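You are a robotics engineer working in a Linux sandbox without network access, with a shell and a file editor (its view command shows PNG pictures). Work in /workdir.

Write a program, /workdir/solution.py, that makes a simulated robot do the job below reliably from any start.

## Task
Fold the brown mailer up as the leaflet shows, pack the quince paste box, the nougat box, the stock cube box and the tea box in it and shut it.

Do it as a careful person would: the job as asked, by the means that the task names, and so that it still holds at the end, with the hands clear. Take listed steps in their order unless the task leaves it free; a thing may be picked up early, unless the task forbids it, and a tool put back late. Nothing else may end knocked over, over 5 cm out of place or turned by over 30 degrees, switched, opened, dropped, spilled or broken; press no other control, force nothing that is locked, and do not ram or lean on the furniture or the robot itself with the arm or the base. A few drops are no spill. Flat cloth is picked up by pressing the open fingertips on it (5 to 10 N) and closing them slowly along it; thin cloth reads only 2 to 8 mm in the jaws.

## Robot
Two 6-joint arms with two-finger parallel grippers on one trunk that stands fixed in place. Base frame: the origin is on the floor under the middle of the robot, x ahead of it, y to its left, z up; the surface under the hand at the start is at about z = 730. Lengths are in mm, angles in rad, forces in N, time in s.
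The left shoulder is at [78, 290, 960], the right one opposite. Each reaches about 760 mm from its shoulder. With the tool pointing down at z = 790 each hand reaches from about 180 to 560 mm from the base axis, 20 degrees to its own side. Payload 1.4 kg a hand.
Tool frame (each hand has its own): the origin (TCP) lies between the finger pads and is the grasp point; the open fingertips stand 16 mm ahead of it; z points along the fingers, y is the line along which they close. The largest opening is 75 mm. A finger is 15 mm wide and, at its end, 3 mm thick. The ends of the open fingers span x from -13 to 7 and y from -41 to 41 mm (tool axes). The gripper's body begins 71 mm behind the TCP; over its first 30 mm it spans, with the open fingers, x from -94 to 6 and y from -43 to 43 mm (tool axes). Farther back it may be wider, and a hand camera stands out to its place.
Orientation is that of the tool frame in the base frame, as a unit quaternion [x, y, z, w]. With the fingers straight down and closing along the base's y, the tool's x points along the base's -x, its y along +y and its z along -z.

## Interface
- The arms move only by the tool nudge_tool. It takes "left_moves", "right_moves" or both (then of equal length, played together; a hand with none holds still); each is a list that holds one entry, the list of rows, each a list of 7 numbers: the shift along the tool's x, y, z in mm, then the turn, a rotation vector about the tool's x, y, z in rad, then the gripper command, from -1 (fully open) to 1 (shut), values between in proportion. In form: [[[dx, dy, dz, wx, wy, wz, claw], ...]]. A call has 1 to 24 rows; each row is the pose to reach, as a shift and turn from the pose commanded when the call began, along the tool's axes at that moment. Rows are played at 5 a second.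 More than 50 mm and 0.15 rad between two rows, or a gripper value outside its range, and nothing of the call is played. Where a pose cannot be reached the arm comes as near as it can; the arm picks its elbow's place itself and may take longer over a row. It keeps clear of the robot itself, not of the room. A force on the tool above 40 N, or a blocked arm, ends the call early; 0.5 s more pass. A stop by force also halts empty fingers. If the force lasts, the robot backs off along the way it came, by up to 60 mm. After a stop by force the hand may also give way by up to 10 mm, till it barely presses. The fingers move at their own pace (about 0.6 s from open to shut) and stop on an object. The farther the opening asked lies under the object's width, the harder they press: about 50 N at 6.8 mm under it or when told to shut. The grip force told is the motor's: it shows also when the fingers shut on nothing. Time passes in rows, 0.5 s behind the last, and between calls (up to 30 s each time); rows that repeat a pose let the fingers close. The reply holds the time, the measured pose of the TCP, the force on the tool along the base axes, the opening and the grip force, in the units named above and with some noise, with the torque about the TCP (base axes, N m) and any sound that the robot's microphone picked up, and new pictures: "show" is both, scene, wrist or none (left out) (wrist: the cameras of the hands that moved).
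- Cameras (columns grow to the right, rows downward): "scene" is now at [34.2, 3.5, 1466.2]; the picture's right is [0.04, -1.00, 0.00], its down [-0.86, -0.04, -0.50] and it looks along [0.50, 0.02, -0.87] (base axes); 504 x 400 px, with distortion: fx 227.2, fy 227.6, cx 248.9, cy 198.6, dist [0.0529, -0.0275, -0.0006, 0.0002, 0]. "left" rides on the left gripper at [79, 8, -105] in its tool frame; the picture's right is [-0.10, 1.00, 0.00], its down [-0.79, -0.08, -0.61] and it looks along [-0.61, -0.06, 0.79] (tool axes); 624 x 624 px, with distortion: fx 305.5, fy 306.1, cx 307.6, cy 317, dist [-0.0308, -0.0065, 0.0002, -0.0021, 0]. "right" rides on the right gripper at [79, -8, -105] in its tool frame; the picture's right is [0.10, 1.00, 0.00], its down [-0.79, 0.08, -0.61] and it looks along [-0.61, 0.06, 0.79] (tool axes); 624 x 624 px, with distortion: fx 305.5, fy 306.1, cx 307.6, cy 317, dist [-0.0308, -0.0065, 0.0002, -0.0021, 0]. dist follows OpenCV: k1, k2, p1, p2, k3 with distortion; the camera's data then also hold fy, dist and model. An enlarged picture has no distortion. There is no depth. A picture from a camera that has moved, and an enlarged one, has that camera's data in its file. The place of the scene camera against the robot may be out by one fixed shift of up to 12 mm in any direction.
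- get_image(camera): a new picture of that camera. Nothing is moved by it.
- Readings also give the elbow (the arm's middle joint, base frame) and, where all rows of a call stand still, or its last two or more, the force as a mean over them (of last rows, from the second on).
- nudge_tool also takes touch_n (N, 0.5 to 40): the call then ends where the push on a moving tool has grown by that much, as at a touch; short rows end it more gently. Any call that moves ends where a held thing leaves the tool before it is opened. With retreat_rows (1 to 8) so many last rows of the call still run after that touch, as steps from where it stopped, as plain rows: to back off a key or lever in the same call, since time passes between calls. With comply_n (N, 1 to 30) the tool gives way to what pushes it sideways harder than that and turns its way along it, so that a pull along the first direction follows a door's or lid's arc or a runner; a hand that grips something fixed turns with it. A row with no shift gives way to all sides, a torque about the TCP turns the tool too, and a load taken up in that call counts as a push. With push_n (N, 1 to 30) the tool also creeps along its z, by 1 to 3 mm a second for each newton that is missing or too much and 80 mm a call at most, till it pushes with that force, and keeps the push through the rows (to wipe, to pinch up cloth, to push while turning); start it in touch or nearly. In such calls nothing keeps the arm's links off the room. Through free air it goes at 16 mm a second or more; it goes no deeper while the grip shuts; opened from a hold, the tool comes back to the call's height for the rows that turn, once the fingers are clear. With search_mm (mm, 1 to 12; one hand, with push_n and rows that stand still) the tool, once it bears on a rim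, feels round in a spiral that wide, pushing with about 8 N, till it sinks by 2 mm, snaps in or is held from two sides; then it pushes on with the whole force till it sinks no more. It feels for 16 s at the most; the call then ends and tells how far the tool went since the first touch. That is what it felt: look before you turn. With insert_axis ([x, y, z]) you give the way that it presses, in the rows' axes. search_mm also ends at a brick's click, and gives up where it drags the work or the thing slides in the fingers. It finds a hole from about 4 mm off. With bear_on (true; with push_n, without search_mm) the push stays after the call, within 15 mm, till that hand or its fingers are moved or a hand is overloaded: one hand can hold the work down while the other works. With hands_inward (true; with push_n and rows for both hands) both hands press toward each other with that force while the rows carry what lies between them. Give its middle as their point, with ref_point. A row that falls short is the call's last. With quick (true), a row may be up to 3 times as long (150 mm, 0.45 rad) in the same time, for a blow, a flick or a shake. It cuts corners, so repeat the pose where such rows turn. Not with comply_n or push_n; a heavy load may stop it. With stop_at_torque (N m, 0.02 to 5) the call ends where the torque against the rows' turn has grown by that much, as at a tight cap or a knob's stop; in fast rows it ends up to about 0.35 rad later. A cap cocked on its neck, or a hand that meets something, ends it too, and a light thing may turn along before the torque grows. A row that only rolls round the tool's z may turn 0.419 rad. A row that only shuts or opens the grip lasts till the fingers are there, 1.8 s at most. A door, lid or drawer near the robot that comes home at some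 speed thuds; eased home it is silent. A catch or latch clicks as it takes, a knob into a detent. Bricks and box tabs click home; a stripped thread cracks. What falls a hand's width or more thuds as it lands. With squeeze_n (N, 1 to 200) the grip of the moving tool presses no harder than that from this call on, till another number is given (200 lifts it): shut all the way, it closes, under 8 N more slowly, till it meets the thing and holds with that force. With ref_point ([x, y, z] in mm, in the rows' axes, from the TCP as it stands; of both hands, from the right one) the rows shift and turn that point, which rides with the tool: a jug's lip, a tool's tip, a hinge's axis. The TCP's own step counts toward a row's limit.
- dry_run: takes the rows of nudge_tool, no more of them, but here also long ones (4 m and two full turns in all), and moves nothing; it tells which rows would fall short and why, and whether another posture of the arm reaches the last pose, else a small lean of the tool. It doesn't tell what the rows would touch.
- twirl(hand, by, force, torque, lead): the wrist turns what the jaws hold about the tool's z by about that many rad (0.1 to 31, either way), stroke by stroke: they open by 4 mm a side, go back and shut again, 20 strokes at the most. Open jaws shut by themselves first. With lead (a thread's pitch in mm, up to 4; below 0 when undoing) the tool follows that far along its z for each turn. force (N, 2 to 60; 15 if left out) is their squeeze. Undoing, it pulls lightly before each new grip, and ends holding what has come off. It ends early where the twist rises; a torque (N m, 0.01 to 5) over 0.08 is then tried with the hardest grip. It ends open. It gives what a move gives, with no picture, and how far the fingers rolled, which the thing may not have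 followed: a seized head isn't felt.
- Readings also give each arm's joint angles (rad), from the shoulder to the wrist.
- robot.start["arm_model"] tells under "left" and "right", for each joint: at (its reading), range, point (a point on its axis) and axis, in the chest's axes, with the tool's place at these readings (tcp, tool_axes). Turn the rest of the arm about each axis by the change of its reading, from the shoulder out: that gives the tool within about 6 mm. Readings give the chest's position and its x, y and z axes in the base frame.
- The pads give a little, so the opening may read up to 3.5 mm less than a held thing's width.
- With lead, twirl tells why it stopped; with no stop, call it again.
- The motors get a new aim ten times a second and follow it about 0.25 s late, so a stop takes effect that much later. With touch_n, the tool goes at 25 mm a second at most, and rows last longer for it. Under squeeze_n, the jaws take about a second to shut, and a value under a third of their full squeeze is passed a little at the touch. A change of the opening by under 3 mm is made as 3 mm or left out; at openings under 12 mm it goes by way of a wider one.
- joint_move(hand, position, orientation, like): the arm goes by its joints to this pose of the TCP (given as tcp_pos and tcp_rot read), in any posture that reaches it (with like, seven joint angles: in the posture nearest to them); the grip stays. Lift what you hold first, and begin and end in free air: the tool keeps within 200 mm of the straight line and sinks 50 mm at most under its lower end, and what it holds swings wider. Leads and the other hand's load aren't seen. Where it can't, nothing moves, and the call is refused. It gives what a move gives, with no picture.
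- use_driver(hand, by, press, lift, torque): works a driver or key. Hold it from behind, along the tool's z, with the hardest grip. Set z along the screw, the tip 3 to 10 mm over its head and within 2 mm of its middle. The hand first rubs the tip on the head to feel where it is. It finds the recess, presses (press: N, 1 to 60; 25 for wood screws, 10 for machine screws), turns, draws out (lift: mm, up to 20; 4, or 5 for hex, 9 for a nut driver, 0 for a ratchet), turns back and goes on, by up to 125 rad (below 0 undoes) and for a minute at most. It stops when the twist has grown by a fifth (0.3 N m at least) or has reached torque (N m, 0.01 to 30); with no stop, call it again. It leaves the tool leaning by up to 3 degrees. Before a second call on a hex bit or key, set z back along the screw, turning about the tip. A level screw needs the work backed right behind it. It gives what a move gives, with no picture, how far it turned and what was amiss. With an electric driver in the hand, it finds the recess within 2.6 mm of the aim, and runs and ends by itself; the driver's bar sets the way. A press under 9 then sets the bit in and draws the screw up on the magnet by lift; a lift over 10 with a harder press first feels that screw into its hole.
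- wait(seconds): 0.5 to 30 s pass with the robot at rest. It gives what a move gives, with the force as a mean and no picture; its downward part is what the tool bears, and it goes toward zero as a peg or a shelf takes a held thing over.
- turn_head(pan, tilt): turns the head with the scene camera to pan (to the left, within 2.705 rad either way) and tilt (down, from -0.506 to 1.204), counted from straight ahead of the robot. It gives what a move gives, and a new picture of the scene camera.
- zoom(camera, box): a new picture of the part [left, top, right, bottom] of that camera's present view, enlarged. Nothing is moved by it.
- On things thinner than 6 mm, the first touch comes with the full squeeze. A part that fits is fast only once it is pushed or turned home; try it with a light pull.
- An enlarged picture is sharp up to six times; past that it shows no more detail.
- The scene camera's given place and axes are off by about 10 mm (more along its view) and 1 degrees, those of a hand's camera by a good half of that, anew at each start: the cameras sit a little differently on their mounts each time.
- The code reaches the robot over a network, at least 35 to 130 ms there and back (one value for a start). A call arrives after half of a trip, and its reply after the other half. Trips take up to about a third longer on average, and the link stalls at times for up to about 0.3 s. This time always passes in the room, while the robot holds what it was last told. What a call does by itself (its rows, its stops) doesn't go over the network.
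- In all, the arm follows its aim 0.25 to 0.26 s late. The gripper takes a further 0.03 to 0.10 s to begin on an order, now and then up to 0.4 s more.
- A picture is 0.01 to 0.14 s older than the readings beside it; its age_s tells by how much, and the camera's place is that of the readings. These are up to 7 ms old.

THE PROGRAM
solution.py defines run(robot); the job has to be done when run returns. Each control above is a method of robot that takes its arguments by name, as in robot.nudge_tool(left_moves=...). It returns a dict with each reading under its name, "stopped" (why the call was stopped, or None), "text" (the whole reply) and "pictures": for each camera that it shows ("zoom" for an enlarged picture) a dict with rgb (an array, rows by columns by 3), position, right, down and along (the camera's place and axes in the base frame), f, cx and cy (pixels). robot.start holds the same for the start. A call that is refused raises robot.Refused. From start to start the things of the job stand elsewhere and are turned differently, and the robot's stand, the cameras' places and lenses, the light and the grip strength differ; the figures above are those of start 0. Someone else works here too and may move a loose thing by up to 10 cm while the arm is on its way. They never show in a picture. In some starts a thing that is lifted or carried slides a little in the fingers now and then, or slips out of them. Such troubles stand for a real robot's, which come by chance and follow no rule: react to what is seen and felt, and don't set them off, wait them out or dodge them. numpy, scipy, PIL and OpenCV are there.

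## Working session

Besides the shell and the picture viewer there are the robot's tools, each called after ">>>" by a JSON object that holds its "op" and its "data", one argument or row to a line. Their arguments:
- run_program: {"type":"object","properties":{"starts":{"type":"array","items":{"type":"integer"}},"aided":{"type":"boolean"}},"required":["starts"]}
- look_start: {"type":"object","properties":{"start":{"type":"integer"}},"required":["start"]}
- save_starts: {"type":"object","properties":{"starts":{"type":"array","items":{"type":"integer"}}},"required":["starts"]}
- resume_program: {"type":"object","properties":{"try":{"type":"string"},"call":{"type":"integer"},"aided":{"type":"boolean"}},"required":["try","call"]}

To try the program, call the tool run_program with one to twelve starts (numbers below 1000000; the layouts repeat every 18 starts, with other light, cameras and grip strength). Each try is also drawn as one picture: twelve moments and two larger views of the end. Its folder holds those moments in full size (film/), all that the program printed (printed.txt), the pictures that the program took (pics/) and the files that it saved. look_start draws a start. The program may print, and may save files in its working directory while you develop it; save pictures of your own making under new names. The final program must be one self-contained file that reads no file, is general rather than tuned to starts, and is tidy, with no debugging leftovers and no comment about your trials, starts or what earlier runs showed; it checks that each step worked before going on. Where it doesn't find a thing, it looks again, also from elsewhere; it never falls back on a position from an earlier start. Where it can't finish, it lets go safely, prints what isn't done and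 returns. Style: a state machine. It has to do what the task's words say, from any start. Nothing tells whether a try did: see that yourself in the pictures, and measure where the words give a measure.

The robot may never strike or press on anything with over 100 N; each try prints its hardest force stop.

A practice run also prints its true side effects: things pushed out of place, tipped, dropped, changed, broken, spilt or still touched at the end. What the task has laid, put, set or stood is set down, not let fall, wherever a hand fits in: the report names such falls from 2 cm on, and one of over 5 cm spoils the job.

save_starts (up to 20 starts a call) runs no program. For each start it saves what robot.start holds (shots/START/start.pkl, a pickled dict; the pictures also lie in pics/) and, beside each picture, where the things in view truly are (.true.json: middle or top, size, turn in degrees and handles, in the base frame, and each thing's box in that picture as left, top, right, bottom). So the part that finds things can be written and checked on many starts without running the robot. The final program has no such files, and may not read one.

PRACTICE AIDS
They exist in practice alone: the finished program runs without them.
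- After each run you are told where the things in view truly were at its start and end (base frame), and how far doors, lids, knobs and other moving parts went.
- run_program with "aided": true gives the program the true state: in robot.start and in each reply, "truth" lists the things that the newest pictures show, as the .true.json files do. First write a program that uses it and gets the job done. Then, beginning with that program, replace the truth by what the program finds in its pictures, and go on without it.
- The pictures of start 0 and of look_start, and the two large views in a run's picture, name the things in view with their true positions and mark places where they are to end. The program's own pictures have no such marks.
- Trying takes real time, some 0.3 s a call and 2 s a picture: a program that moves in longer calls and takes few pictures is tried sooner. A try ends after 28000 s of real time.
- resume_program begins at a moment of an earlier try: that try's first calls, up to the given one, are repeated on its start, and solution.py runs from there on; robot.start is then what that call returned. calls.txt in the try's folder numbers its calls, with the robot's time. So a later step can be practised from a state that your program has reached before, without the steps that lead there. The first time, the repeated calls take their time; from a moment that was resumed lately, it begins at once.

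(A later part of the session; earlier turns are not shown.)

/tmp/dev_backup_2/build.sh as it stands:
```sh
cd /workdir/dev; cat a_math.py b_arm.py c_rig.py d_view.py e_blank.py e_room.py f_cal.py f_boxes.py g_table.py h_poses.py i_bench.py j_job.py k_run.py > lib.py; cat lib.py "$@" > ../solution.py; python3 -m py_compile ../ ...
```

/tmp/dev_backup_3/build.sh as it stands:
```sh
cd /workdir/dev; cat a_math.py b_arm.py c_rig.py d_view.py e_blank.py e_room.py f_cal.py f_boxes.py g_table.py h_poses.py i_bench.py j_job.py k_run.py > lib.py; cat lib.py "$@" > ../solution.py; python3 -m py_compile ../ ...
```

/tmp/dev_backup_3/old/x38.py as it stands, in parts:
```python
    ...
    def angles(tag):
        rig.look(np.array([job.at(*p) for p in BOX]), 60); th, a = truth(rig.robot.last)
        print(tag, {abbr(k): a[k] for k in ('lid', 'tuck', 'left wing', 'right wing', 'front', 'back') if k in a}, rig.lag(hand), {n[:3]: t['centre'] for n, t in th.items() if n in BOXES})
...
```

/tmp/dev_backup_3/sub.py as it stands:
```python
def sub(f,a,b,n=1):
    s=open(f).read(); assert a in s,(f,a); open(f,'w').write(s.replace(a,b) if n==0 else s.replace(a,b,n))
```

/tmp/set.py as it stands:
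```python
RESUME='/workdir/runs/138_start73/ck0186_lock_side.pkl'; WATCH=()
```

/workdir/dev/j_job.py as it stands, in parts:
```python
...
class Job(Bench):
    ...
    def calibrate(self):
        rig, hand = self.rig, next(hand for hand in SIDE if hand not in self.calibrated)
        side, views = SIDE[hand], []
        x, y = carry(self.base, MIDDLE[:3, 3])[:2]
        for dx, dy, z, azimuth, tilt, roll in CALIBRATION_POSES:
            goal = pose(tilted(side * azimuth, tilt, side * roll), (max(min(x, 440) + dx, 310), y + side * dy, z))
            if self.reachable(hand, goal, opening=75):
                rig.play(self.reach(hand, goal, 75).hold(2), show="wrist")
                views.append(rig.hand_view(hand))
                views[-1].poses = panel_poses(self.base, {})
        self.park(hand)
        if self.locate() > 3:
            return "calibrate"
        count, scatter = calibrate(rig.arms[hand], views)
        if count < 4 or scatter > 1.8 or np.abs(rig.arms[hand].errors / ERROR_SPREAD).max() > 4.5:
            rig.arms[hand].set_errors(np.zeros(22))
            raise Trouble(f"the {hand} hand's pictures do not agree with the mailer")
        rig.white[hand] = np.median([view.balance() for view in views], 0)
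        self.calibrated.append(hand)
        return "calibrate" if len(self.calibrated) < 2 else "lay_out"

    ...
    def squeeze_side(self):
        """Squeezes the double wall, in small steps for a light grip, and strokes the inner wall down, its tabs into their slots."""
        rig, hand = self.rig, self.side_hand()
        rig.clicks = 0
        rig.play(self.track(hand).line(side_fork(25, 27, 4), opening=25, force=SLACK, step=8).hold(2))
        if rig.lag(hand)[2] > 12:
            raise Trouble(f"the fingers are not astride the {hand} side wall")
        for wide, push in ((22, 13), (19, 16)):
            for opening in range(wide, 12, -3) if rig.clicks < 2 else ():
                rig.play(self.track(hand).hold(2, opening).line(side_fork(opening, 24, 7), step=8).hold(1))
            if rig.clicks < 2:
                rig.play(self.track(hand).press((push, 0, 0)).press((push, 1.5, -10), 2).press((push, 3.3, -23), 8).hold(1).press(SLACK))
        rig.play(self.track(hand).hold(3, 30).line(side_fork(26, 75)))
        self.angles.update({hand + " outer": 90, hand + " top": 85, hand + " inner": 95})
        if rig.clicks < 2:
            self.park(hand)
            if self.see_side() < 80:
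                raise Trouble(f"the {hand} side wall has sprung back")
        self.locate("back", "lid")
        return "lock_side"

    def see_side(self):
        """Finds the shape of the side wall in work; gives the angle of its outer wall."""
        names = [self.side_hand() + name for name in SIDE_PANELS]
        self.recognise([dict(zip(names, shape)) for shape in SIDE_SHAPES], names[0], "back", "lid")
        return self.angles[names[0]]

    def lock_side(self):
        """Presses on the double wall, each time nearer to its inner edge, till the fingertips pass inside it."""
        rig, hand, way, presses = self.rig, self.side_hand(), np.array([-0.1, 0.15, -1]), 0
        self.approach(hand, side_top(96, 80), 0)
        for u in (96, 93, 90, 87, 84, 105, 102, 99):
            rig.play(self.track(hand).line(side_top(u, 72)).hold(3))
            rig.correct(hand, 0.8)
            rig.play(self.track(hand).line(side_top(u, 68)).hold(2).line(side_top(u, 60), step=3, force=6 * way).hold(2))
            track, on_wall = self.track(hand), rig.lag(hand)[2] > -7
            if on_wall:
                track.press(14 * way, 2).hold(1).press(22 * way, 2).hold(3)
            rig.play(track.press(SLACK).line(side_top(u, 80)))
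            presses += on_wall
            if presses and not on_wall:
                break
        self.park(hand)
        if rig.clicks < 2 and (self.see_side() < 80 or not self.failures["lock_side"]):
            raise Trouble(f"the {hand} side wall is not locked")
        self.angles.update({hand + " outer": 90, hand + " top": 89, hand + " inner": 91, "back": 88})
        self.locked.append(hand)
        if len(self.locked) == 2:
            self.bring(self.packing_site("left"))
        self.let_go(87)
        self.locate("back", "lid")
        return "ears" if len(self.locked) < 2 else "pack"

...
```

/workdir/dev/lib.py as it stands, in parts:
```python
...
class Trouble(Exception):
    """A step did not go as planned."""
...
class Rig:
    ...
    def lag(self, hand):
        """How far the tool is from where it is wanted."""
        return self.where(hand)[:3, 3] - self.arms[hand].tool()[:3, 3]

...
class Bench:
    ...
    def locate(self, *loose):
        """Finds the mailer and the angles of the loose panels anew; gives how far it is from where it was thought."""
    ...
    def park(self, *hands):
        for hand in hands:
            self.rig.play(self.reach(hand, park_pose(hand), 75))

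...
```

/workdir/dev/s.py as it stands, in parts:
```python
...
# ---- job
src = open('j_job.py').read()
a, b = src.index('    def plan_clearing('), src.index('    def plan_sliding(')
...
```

>>> {"op": "resume_program", "data": {
  "try": "138_start73",
  "call": 186,
  "aided": true
}}

```text
start 73: the program ran to its end; ended at 423 s after 48 calls; force stops 0; side effects: ob box front is still touched; picture: runs/141_start73/film.png
truly, at the start (base frame, mm): brown mailer middle [349.0, -27.0, 731.0], turned -55.0 degrees; quince paste box middle [424.0, 271.0, 739.0], turned -38.0 degrees; brown mailer inside top [353.0, -25.0, 733.0], turned -55.0 degrees; nougat box middle [302.0, -347.0, 739.0], turned -103.0 degrees; stock cube box middle [315.0, 303.0, 739.0], turned 126.0 degrees; tea box middle [489.0, -282.0, 739.0], turned 179.0 degrees; brown mailer left back ear middle [348.0, 119.0, 731.0], turned to 0.0 degrees (shut 90.0, open 0.0); brown mailer left lid wing middle [425.0, 159.0, 731.0], turned to 0.0 degrees (shut 90.0, open 0.0); brown mailer right front ear middle [351.0, -173.0, 731.0], turned to -0.0 degrees (shut 90.0, open 0.0); brown mailer front wall middle [280.0, -76.0, 731.0], turned to 0.0 degrees (shut 90.0, open 0.0); brown mailer left wall top middle [257.0, 103.0, 731.0], turned to 0.0 degrees (shut 90.0, open 0.0); brown mailer left outer wall middle [276.0, 77.0, 731.0], turned to -0.0 degrees (shut 90.0, open 0.0); brown mailer left inner wall middle [239.0, 128.0, 731.0], turned to 0.0 degrees (shut 90.0, open 0.0); brown mailer right outer wall middle [423.0, -130.0, 731.0], turned to -0.0 degrees (shut 90.0, open 0.0); brown mailer back wall middle [419.0, 22.0, 731.0], turned to -0.0 degrees (shut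 90.0, open 0.0); brown mailer lid middle [487.0, 71.0, 731.0], turned to -0.0 degrees (shut 90.0, open 0.0)
truly, at the end (base frame, mm): brown mailer middle [431.0, 5.0, 732.0], turned -87.0 degrees; quince paste box middle [348.0, 439.0, 739.0], turned 1.0 degrees; brown mailer inside top [435.0, 5.0, 733.0], turned -87.0 degrees; tea box middle [379.0, -436.0, 739.0], turned -179.0 degrees; brown mailer right wall top middle [436.0, -90.0, 789.0], turned to 92.5 degrees (shut 90.0, open 0.0); brown mailer left front ear middle [366.0, 121.0, 759.0], turned to 0.0 degrees (shut 90.0, open 0.0); brown mailer front wall middle [373.0, 1.0, 760.0], turned to 86.4 degrees (shut 90.0, open 0.0); brown mailer right inner wall middle [436.0, -87.0, 760.0], turned to 86.8 degrees (shut 90.0, open 0.0); brown mailer right outer wall middle [436.0, -94.0, 760.0], turned to 89.5 degrees (shut 90.0, open 0.0); brown mailer right front ear middle [403.0, -92.0, 760.0], turned to 89.5 degrees (shut 90.0, open 0.0); brown mailer right back ear middle [469.0, -88.0, 760.0], turned to 89.5 degrees (shut 90.0, open 0.0); brown mailer right lid wing middle [498.0, -100.0, 845.0], turned to -1.1 degrees (shut 90.0, open 0.0); brown mailer left outer wall middle [424.0, 132.0, 732.0], turned to 0.9 degrees (shut 90.0, open 0.0); brown mailer lid middle [492.0, 8.0, 844.0], turned to -0.8 degrees (shut 90.0, open 0.0); brown mailer left wall top middle [422.0, 163.0, 733.0], turned to 0.5 degrees (shut 90.0, open 0.0); brown mailer back wall middle [488.0, 8.0, 760.0], turned to 88.0 degrees (shut 90.0, open 0.0)
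truly, parts that move: brown mailer left back ear turns from 90 (shut) to 0 (open) degrees: 0 at the start, -55.6 to 0 on the way, -55.6 at the end; brown mailer left lid wing turns from 90 (shut) to 0 (open) degrees: 0 at the start, 0 to 0.2 on the way, 0.2 at the end; brown mailer right front ear turns from 90 (shut) to 0 (open) degrees: -0 at the start, -0 to 90 on the way, 89.5 at the end; brown mailer front wall turns from 90 (shut) to 0 (open) degrees: 0 at the start, 0 to 87.4 on the way, 86.4 at the end; brown mailer left wall top turns from 90 (shut) to 0 (open) degrees: 0 at the start, 0 to 0.5 on the way, 0.5 at the end; brown mailer left outer wall turns from 90 (shut) to 0 (open) degrees: -0 at the start, -0 to 1 on the way, 0.9 at the end; brown mailer left inner wall turns from 90 (shut) to 0 (open) degrees: 0 at the start, 0 to 0.3 on the way, 0.3 at the end; brown mailer right outer wall turns from 90 (shut) to 0 (open) degrees: -0 at the start, -0 to 90.4 on the way, 89.5 at the end
```

```bash
cd /workdir/dev; d=$(ls -d ../runs/*_start73 | tail -1); echo $d; grep -v agree $d/log.txt | grep -E "force|r:6|r:8" | sed 's/l:0 w=[^r]*//' | cut -c1-170
```

```text
../runs/141_start73
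[191]   lock_side r:8 w=0.0/46 lag=[ 0 -1  1] F=[ 1 -2 10]
[192]   lock_side r:6 w=0.0/46 lag=[ 0 -2  0] F=[ 0 -1 12]
[194] u 93 force 10 [431.0, 4.0, 732.0] -87.0 0 back=87.9 front=86.3 Rbe=89.5 Rfe=89.5 Rinner=99.5 Router=89.6 Rtop=79.7
[196]   lock_side r:8 w=0.0/47 lag=[ 0 -4  1] F=[ 1 -2  8]
[197]   lock_side r:6 w=0.0/46 lag=[-1 -5 -1] F=[ 2 -2 15]
[199] u 93 force 14 [431.0, 4.0, 732.0] -87.0 0 back=87.9 front=86.3 Rbe=89.5 Rfe=89.5 Rinner=96.1 Router=89.5 Rtop=83.1
[201]   lock_side r:8 w=0.0/46 lag=[ 0 -4 -1] F=[ 1 -2  8]
[202]   lock_side r:6 w=0.0/46 lag=[-1 -4 -2] F=[ 1 -1 12]
[204] u 91 force 10 [431.0, 4.0, 732.0] -87.0 0 back=87.9 front=86.4 Rbe=89.5 Rfe=89.5 Rinner=95.6 Router=89.5 Rtop=83.7
[206]   lock_side r:8 w=0.0/46 lag=[ 0 -5  1] F=[ 1 -2  9]
[207]   lock_side r:6 w=0.0/46 lag=[-1 -6 -1] F=[ 2 -2 15]
[209] u 91 force 14 [431.0, 4.0, 732.0] -87.0 0 back=87.9 front=86.3 Rbe=89.5 Rfe=89.5 Rinner=94.7 Router=89.5 Rtop=84.5
[211]   lock_side r:8 w=0.0/46 lag=[ 0 -5  1] F=[ 1 -1  8]
[212]   lock_side r:6 w=0.0/46 lag=[ 0 -5 -1] F=[ 1 -3 13]
[214] u 89 force 10 [431.0, 4.0, 732.0] -87.0 0 back=88.0 front=86.3 Rbe=89.5 Rfe=89.5 Rinner=94.8 Router=89.5 Rtop=84.5
[216]   lock_side r:8 w=0.0/46 lag=[-1 -5 -1] F=[ 1 -2  8]
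[217]   lock_side r:6 w=0.0/46 lag=[-1 -7 -3] F=[ 1 -1 15]
[219] u 89 force 14 [431.0, 5.0, 732.0] -87.0 0 back=88.0 front=86.4 Rbe=89.5 Rfe=89.5 Rinner=91.3 Router=89.5 Rtop=87.9
[221]   lock_side r:8 w=0.0/46 lag=[ 0 -4 -1] F=[0 0 9]
[222]   lock_side r:6 w=0.0/46 lag=[-1 -6 -4] F=[ 1  0 18]
[224] u 89 force 18 [431.0, 5.0, 732.0] -87.0 0 back=88.0 front=86.4 Rbe=89.5 Rfe=89.5 Rinner=86.8 Router=89.5 Rtop=92.5
[226]   lock_side r:8 w=0.0/46 lag=[ 1 -5  0] F=[1 0 9]
[227]   lock_side r:6 w=0.0/46 lag=[ 1 -6 -2] F=[ 1 -2 17]
[229] u 87 force 14 [431.0, 5.0, 732.0] -87.0 0 back=88.0 front=86.4 Rbe=89.5 Rfe=89.5 Rinner=86.7 Router=89.5 Rtop=92.5
[231]   lock_side r:8 w=0.0/46 lag=[  0 -10 -13] F=[0 0 2]
[233] u 87 force 18 [431.0, 5.0, 732.0] -87.0 0 back=88.0 front=86.4 Rbe=89.5 Rfe=89.5 Rinner=86.8 Router=89.5 Rtop=92.5
```

```bash
cd /workdir/dev; cp -r /workdir/dev /tmp/dev_backup_4; cat > /tmp/e.py <<'E'
from sub import sub
sub('j_job.py', '''        if rig.clicks < 2:
            self.park(hand)
            if self.see_side() < 80:
                raise Trouble(f"the {hand} side wall has sprung back")
        self.locate("back", "lid")
        return "lock_side"
''', '''        self.park(hand)
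        if self.see_side() < 80:
            raise Trouble(f"the {hand} side wall has sprung back")
        return "lock_side"
''')
sub('j_job.py', '''            if presses and not on_wall:
                break
        self.park(hand)
        if rig.clicks < 2 and (self.see_side() < 80 or not self.failures["lock_side"]):
''', '''            if (presses and not on_wall) or rig.lag(hand)[2] < -12:
                break
        self.park(hand)
        if self.see_side() < 80 or not (presses and rig.clicks > 1 or self.failures["lock_side"]):
''')
E
PYTHONPATH=. python3 /tmp/e.py; cat e_blank.py f_boxes.py
```

```text
# ---------------------------------------------------------------- the mailer

HALF = 1.4                                          # half the thickness of the card


def mirror(points, u=1, v=1):
    return [(a * u, b * v) for a, b in points]


def make_panels():
    """name: (parent, point on the crease, crease axis, outline), with u to the right and v toward the lid.

    The crease between base and back wall stays on the table, and the angles of both are counted from the table."""
    ear = [(95, 59.5), (143.5, 59.5), (147.2, 63.2), (147.2, 95.2), (122.3, 109.3), (95, 110.8)]
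    wing = [(87.5, 116.5), (95.5, 117.8), (103.3, 121.5), (109.8, 126.8), (119.5, 137.4), (127.5, 149),
            (135.2, 163.6), (135.2, 200.5), (87.5, 216.8)]
    tuck = [(82.5, 223.3), (82.5, 253), (81.2, 260.5), (75.2, 269), (68.4, 273), (60, 274.6)]
    front = [(95, -56.5), (95, -112.9), (10.8, -112.9), (8.8, -106.8), (4, -102.5)]
    outer = [(98.2, 56.5), (104, 57.9), (155.4, 57.9)]
    top = [(155.4, 53.6), (162.2, 53.6)]
    inner = [(162.2, 53.6), (217, 50.6), (217, 40.3), (219.9, 38), (219.9, 20.5), (217, 18.3)]
    panels = {
        "base": (None, (0, 56.5), (-1, 0), [(-98.2, -56.5), (98.2, -56.5), (98.2, 56.5), (-98.2, 56.5)]),
        "front": ("base", (0, -56.5), (-1, 0), front + mirror(front, -1)[::-1]),
        "back": (None, (0, 56.5), (1, 0), [(-95, 56.5), (95, 56.5), (95, 113.8), (-95, 113.8)]),
        "lid": ("back", (0, 113.8), (1, 0), [(-87.5, 113.8), (87.5, 113.8), (87.5, 223.3), (-87.5, 223.3)]),
        "tuck": ("lid", (0, 223.3), (1, 0), tuck + mirror(tuck, -1)[::-1])}
    for hand, side in SIDE.items():
        s = -side
        panels[hand + " front ear"] = ("front", (95 * s, 0), (0, -s), mirror(ear, s, -1))
        panels[hand + " back ear"] = ("back", (95 * s, 0), (0, -s), mirror(ear, s))
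        panels[hand + " wing"] = ("lid", (87.1 * s, 0), (0, -s), mirror(wing, s))
        parent = "base"
        for name, half in ((" outer", outer), (" top", top), (" inner", inner)):
            panels[hand + name] = (parent, (half[0][0] * s, 0), (0, -s), mirror(half, s) + mirror(half, s, -1)[::-1])
            parent = hand + name
    return panels


PANELS = make_panels()


def panel_poses(base, angles):
    """For each panel, the transform from the flat blank to the room; angles in degrees."""
    poses, base = {}, shifted(base, -113 * sind(min(angles.get("base", 0), 0)) * UP)      # tipped forward, it rests on its front
    for name, (parent, point, axis, _) in PANELS.items():
        poses[name] = poses.get(parent, base)
        if angles.get(name):
            poses[name] = poses[name] @ hinge(np.r_[point, 0.0], np.r_[axis, 0.0], math.radians(angles[name]))
    return poses


def make_edges():
    """Points along the edges of both faces of all panels: the panel's number, the point and the edge's direction."""
    found = []
    for k, (_, _, _, outline) in enumerate(PANELS.values()):
        for a, b in zip(np.array(outline, float), np.roll(outline, -1, 0)):
            length = np.linalg.norm(b - a)
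            t, count = (b - a) / length, int(length / 4) * (length >= 5)
            found += [(k, *a + t * (1.5 + (i + 0.5) / count * (length - 3)), w, *t, 0) for i in range(count) for w in (HALF, -HALF)]
    found = np.array(found)
    return found[:, 0].astype(int), found[:, 1:4], found[:, 4:]


EDGE_PANEL, EDGE_POINT, EDGE_WAY = make_edges()
BLANK_MIDDLE = np.array([0.0, 60.0])


def edge_points(poses, chosen=slice(None), along=0.0):
    T = np.array(list(poses.values()))[EDGE_PANEL[chosen]]
    return np.einsum("nij,nj->ni", T[:, :3, :3], EDGE_POINT[chosen] + along * EDGE_WAY[chosen]) + T[:, :3, 3]


def draw_mailer(view, camera, poses):
    """Where the mailer would show in the picture: a mask of twice the picture's size."""
    mask = np.zeros((2 * view.height, 2 * view.width), "u1")
    for name, T in poses.items():
        outline = np.array(PANELS[name][3], float)
        faces = [view.project(carry(T, np.c_[outline, np.full(len(outline), w)]), camera) for w in (HALF, -HALF)]
        a, b = [((2 * face + 0.5).clip(-4000, 4000) * 8).round().astype("i4") for face in faces]
        for shape in [a, b, *np.stack([a, b, np.roll(b, 1, 0), np.roll(a, 1, 0)], 1)]:
            cv2.fillPoly(mask, [shape], 1, shift=3)
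    return mask


def covered(mask, xy):
    x, y = np.moveaxis((2 * xy + 0.5).round().astype(int), -1, 0)
    return mask[y.clip(0, len(mask) - 1), x.clip(0, mask.shape[1] - 1)] > 0


def expected_rim(view, camera, poses):
    """The edge points that should stand out against the room: their numbers, pixels and outward directions."""
    P = edge_points(poses)
    at = view.project(P, camera)
    t = view.project(edge_points(poses, along=1.0), camera) - at
    n = np.c_[t[:, 1], -t[:, 0]] / (np.linalg.norm(t, axis=1)[:, None] + 1e-9)
    mask = draw_mailer(view, camera, poses)
    n[covered(mask, at + 4 * n)] *= -1
    good = ~np.any([covered(mask, at + d * n) for d in (1.2, 3, 6, 9)], 0) & covered(mask, at - 3 * n)
    twin = np.arange(len(at)) ^ 1
    good &= ~(good[twin] & (((at[twin] - at) * n).sum(1) > 0))
    good &= view.inside(at) & ((P - camera[:3, 3]) @ camera[:3, 2] > 20) & view.in_sight(P)
    return np.flatnonzero(good), at[good], n[good]


def find_rim(view, camera, poses, reach):
    """Where the mailer's rim shows within reach pixels of its expected place, and how many points were looked for."""
    chosen, at, n = expected_rim(view, camera, poses)
    s = np.arange(-reach - 3, reach + 3.01, 0.5)
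    profile = sample(view.warmth, at[:, None] + s[None, :, None] * n[:, None])
    fall, s = profile[:, :-4] - profile[:, 4:], s[2:-2]
    k = np.argmax((fall * (1 - 0.3 * (s / (reach + 2)) ** 2))[:, 4:-4], 1) + 4
    i, around = np.arange(len(at)), np.arange(-4, 5)
    weight = np.clip(fall[i[:, None], k[:, None] + around] - 0.4 * fall[i, k][:, None], 1e-6, None)
    edge = at + (s[k] + (weight * around * 0.5).sum(1) / weight.sum(1))[:, None] * n
    card, beside = sample(view.grey, edge - 3 * n), sample(view.grey, edge + 3 * n)
    good = view.inside(edge) & (fall[i, k] > 0.1 * card + 3) & (beside > 0.55 * card)
    return (chosen[good], edge[good], n[good]), len(chosen)


def rim_misses(view, camera, poses, rim):
    chosen, edge, n = rim
    return ((view.project(edge_points(poses, chosen), camera) - edge) * n).sum(1)


def fit_rim(view, model, spread, reaches):
    """Fits model(x) -> (camera, panel poses) to the rim, x being expected within spread of zero.

    Gives x, the rim found and its share of the rim looked for."""
    x = np.zeros(len(spread))
    for reach in reaches:
        rim, wanted = find_rim(view, *model(x), reach)
        if len(rim[0]) < 25:
            return x, tuple(part[:0] for part in rim), 0.0
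        x = least_squares(lambda x: np.r_[rim_misses(view, *model(x), rim), x / spread * reach / 8], x,
                          loss="cauchy", f_scale=reach / 6, x_scale=spread, max_nfev=12).x
    good = np.abs(rim_misses(view, *model(x), rim)) < 1.2
    return x, tuple(part[good] for part in rim), good.sum() / wanted


def blank_mask(points_per_mm, centre, size, yaw=0.0):
    """The flat blank turned by yaw about a point of it that lies mid-picture; rows follow x."""
    mask = np.zeros((size, size), "u1")
    for _, _, _, outline in PANELS.values():
        xy = (np.array(outline) - centre) @ rot([0, 0, yaw])[:2, :2].T * points_per_mm + size // 2
        cv2.fillPoly(mask, [xy[:, ::-1].round().astype("i4")], 1)
    return mask


def spot_blank(view):
    """The rough pose of the flat blank, searched for over the whole table, and how well it matches."""
    x, y = np.arange(-200, 1100, 5.0), np.arange(-900, 900, 5.0)
    card = view.from_above(view.likeness("card"), x, y, TABLE + 2 * HALF)
    best = (-1e9,)
    for yaw in np.radians(np.arange(0, 360, 4)):
        mask = blank_mask(0.2, BLANK_MIDDLE, 111, yaw)
        pattern = (2.0 * mask - cv2.dilate(mask, np.ones((11, 11), "u1"))).astype("f4")
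        _, score, _, (j, i) = cv2.minMaxLoc(cv2.matchTemplate(card, pattern, cv2.TM_CCORR))
        best = max(best, (score / mask.sum(), x[i + 55], y[j + 55], yaw))
    return flat_pose(*best[1:], TABLE + HALF) @ pose(None, (*-BLANK_MIDDLE, 0)), best[0]


def moved(base, x):
    return base @ flat_pose(*x, 0)


def fit_mailer(view, base, angles, loose=(), reaches=(14, 8, 4, 3)):
    """The exact pose of the mailer near this one, with the angles of the loose panels, and the share of its rim seen."""
    limits = {"back": (-5, 92), "lid": (-20, 180) if "tuck" in loose else (-5, 5)}

    def state(x):
        found = {name: np.clip(angles.get(name, 0) + d, *limits.get(name, (-180, 180))) for name, d in zip(loose, x[3:])}
        return moved(base, x[:3]), {**angles, **found}

    x, _, share = fit_rim(view, lambda x: (view.camera, panel_poses(*state(x))), np.r_[30, 30, 0.2, [10] * len(loose)], reaches)
    return *state(x), share


def spot_mailer(view, base, angles):
    """The rough pose of the partly folded mailer within about 130 mm and 40 degrees of this one."""
    card = cv2.resize(view.likeness("card"), None, fx=0.25, fy=0.25, interpolation=cv2.INTER_AREA)
    for turns, reach in ((np.arange(-40, 41, 8), 130), (np.arange(-8, 9, 2), 30)):
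        middle = edge_points(panel_poses(base, angles)).mean(0)
        scale = (view.project(middle + np.eye(3)[:2]) - view.project(middle)).T / 4      # pixels per mm along x and y
        border, best = int(reach * np.abs(scale).max()) + 1, (-np.inf,)
        padded = cv2.copyMakeBorder(card, *[border] * 4, cv2.BORDER_CONSTANT, value=0)
        for turn in turns:
            turned = hinge(middle, UP, math.radians(turn)) @ base
            mask = draw_mailer(view, view.camera, panel_poses(turned, angles)).astype("f4")
            mask = cv2.resize(mask, card.shape[::-1], interpolation=cv2.INTER_AREA)
            pattern = 2 * mask - cv2.dilate(mask, np.ones((9, 9), "u1"))
            _, score, _, at = cv2.minMaxLoc(cv2.matchTemplate(padded, pattern, cv2.TM_CCORR))
            best = max(best, (score / (mask.sum() + 1), turn, at, turned), key=lambda found: found[0])
        base = shifted(best[3], np.r_[np.linalg.solve(scale, np.subtract(best[2], border)), 0])
    return base


# ---------------------------------------------------------------- the small boxes

BOXES = {"quince paste box": (80, 52, 19), "tea box": (72, 54, 19), "nougat box": (110, 36, 18), "stock cube box": (74, 50, 18)}


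def spot_box(view, name):
    """Roughly where a box of that colour lies, or None."""
    x, y = np.arange(100, 900, 4.0), np.arange(-700, 700, 4.0)
    share = cv2.blur(view.from_above(view.likeness(name), x, y, TABLE + 12), (9, 9))
    _, best, _, (j, i) = cv2.minMaxLoc(share)
    return np.array([x[i], y[j], TABLE]) if best > 0.3 else None


def fit_box(view, name, near):
    """The pose of the middle of the box that lies flat on the level of this point, close to it, or None."""
    length, width, height = BOXES[name]
    x, y, top = near[0] + np.arange(-110, 110.0), near[1] + np.arange(-110, 110.0), near[2] + height
    mask = (view.from_above(view.likeness(name), x, y, top) > 0.5).astype("u1")
    mask = cv2.morphologyEx(cv2.morphologyEx(mask, cv2.MORPH_OPEN, np.ones((3, 3))), cv2.MORPH_CLOSE, np.ones((11, 11)))
    outlines = cv2.findContours(mask, cv2.RETR_EXTERNAL, cv2.CHAIN_APPROX_SIMPLE)[0]
    if not outlines:
        return None
    hull = np.concatenate([c for c in outlines if cv2.contourArea(c) > 0.2 * max(map(cv2.contourArea, outlines))] or outlines)
    hull = cv2.convexHull(hull)[:, 0, ::-1] + np.array([x[0], y[0]])
    eye, ways = view.camera[:3, 3], np.array([(cosd(a), sind(a)) for a in range(0, 360, 6)]).T
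    shrink = (eye[2] - top) / (eye[2] - near[2])                 # the box's foot shows this much nearer to the camera
    rim = np.array([(1, 1), (1, -1), (-1, -1), (-1, 1)]) * (length / 2 - 2, width / 2 - 2)

    def misses(x):
        """By how much the box at x reaches farther than the patch of colour, in each direction."""
        lid = rim @ rot([0, 0, x[2]])[:2, :2].T + x[:2]
        return (np.r_[lid, eye[:2] + (lid - eye[:2]) * shrink] @ ways).max(0) + x[3] - (hull @ ways).max(0)

    fits = [least_squares(misses, [*(hull.min(0) + hull.max(0)) / 2, yaw, 1.5], loss="cauchy", x_scale=(1, 1, 0.03, 1), max_nfev=30,
                          bounds=([-np.inf] * 3 + [-1.5], [np.inf] * 3 + [4])) for yaw in np.radians(np.arange(0, 180, 30))]
    best = min(fits, key=lambda fit: fit.cost)
    if np.percentile(np.abs(best.fun), 70) > 2:
        return None
    return flat_pose(*best.x[:3], near[2] + height / 2)


def box_balls(name, box):
    """Balls that stand for a box."""
    length, width, height = BOXES[name]
    points = [(x, y, 0) for x in np.linspace(9 - length / 2, length / 2 - 9, 5) for y in np.linspace(9 - width / 2, width / 2 - 9, 3)]
    return np.c_[carry(box, points), np.full(len(points), height / 2 + 2)]


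def box_shown(view, name, box):
    """The share of the box's top that has its colour in the picture, if it has this pose."""
    length, width, height = BOXES[name]
    top = [(x, y, height / 2) for x in np.linspace(-0.4, 0.4, 12) * length for y in np.linspace(-0.4, 0.4, 8) * width]
    mask = cv2.morphologyEx(view.likeness(name), cv2.MORPH_CLOSE, np.ones((11, 11)))
    return sample(mask, view.project(carry(box, top))).mean()


def like(box, other):
    """Of the two poses of a box that look the same, the one nearer to the other."""
    return box if box[:3, 0] @ other[:3, 0] > 0 else box @ flat_pose(0, 0, math.pi, 0)
```

```bash
cd /workdir/dev; cat > /tmp/e.py <<'E'
from sub import sub
sub('j_job.py', '''            raise Trouble(f"the {hand} side wall has sprung back")
        return "lock_side"
''', '''            raise Trouble(f"the {hand} side wall has sprung back")
        self.angles[hand + " outer"] = 90
        self.locate("back", "lid")
        return "lock_side"
''')
E
PYTHONPATH=. python3 /tmp/e.py; for r in 137_start49 137_start57 137_start58; do echo $r; grep -v agree ../runs/$r/log.txt | grep -B7 -A1 "^!!.*held thing" | cut -c1-220; done; grep -n "def box_grasp" -A8 h_poses.py
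```

```text
137_start49
[79]   fit_box nougat box (array([ 588.6, -433.4,  739. ]), 0.4) | true [590.0, -439.0, 739.0] 180.0 0
[81]   fit_box stock cube box (array([421.7, 278.5, 739. ]), 61.7) | true [425.0, 274.0, 739.0] -119.0 0
[82]   pick l:12 w=75.0/0 lag=[ 2 -2  0] F=[0 0 0]
[82]   fit_box stock cube box (array([419.3, 274.5, 739. ]), 60.9) | true [425.0, 274.0, 739.0] -119.0 0
[83]   pick l:10 w=49.0/50 lag=[1 0 0] F=[-1  1  1]
[84]   pick l:3 w=49.0/50 lag=[ 2 -1 -2] F=[ 0  0 -2]
   <85> stopped in row 5 (left hand): the held thing left the tool; the commanded pose is now the measured one
!! clear Trouble('a move was cut short: stopped in row 5 (left hand): the held thing left the tool; the commanded pose is now the measured one') clear:1604,put_aside:1592,fine:2307,play:390
[88] FAIL [465.0, -16.0, 731.0] -112.0 0 
137_start57
[313]   fit_box stock cube box (array([309.7, 437.1, 739. ]), 48.3) | true [306.0, 436.0, 739.0] -131.0 0
[314]   locate [422.6   2.5] turn 27.6 d=0.1 share=0.85 lid=1 | true [423.0, 2.0, 731.0] -62.0 0 Lbe=90 Linner=87 Louter=90 Ltop=92 Rfe=90
[315]   pick l:12 w=75.0/0 lag=[ 0 -1  0] F=[ 0  2 -1]
[315]   fit_box stock cube box (array([307.6, 434.3, 739. ]), 49.3) | true [306.0, 436.0, 739.0] -131.0 0
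[316]   pick l:10 w=49.2/53 lag=[-1 -3 -1] F=[ 0 -1  2]
[317]   pick l:3 w=49.2/53 lag=[ 0 -2 -1] F=[ 0  0 -4]
   <318> heard: thud | stopped in row 13 (left hand): the held thing left the tool; the commanded pose is now the measured one
!! pack Trouble('a move was cut short: stopped in row 13 (left hand): the held thing left the tool; the commanded pose is now the measured one') pack:1935,fine:2307,play:390
[321] FAIL [423.0, 2.0, 731.0] -62.0 0 back=89 front=89 Lbe=90 Lfe=90 Linner=87 Louter=90 Ltop=92
137_start58
[80]   fit_box nougat box (array([ 369.3, -435.3,  739. ]), -179.7) | true [362.0, -436.0, 739.0] 0.0 0
[82]   fit_box stock cube box (array([386.8, 403.7, 739. ]), 110.0) | true [382.0, 404.0, 739.0] 110.0 0
[83]   pick l:19 w=75.0/0 lag=[1 0 0] F=[0 0 1]
[83]   fit_box stock cube box (array([387.9, 402.2, 739. ]), 110.5) | true [382.0, 404.0, 739.0] 110.0 0
[84]   pick l:10 w=49.3/52 lag=[ 0  1 -1] F=[0 1 2]
[85]   pick l:3 w=49.3/52 lag=[ 0  0 -3] F=[ 0 -3 -3]
   <86> stopped in row 12 (left hand): the held thing left the tool; the commanded pose is now the measured one
!! clear Trouble('a move was cut short: stopped in row 12 (left hand): the held thing left the tool; the commanded pose is now the measured one') clear:1604,put_aside:1592,fine:2307,play:390
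[89] FAIL [420.0, -18.0, 731.0] 135.0 0 
219:def box_grasp(name, tilt, depth=14):
220-    """In the box's axes: the fingers across the box, the tail and the camera leaning toward -x by tilt."""
221-    R = rot([0, -math.radians(tilt), 0]) @ DOWN
222-    return touching(R, TIP, (4 * sind(tilt), 0, BOXES[name][2] / 2 - depth + 6 * abs(sind(tilt))))
```

```bash
cd /workdir/dev && echo "WATCH=()" > /tmp/set.py; sh build.sh z_dev.py /tmp/set.py
```

```text
(no output)
```

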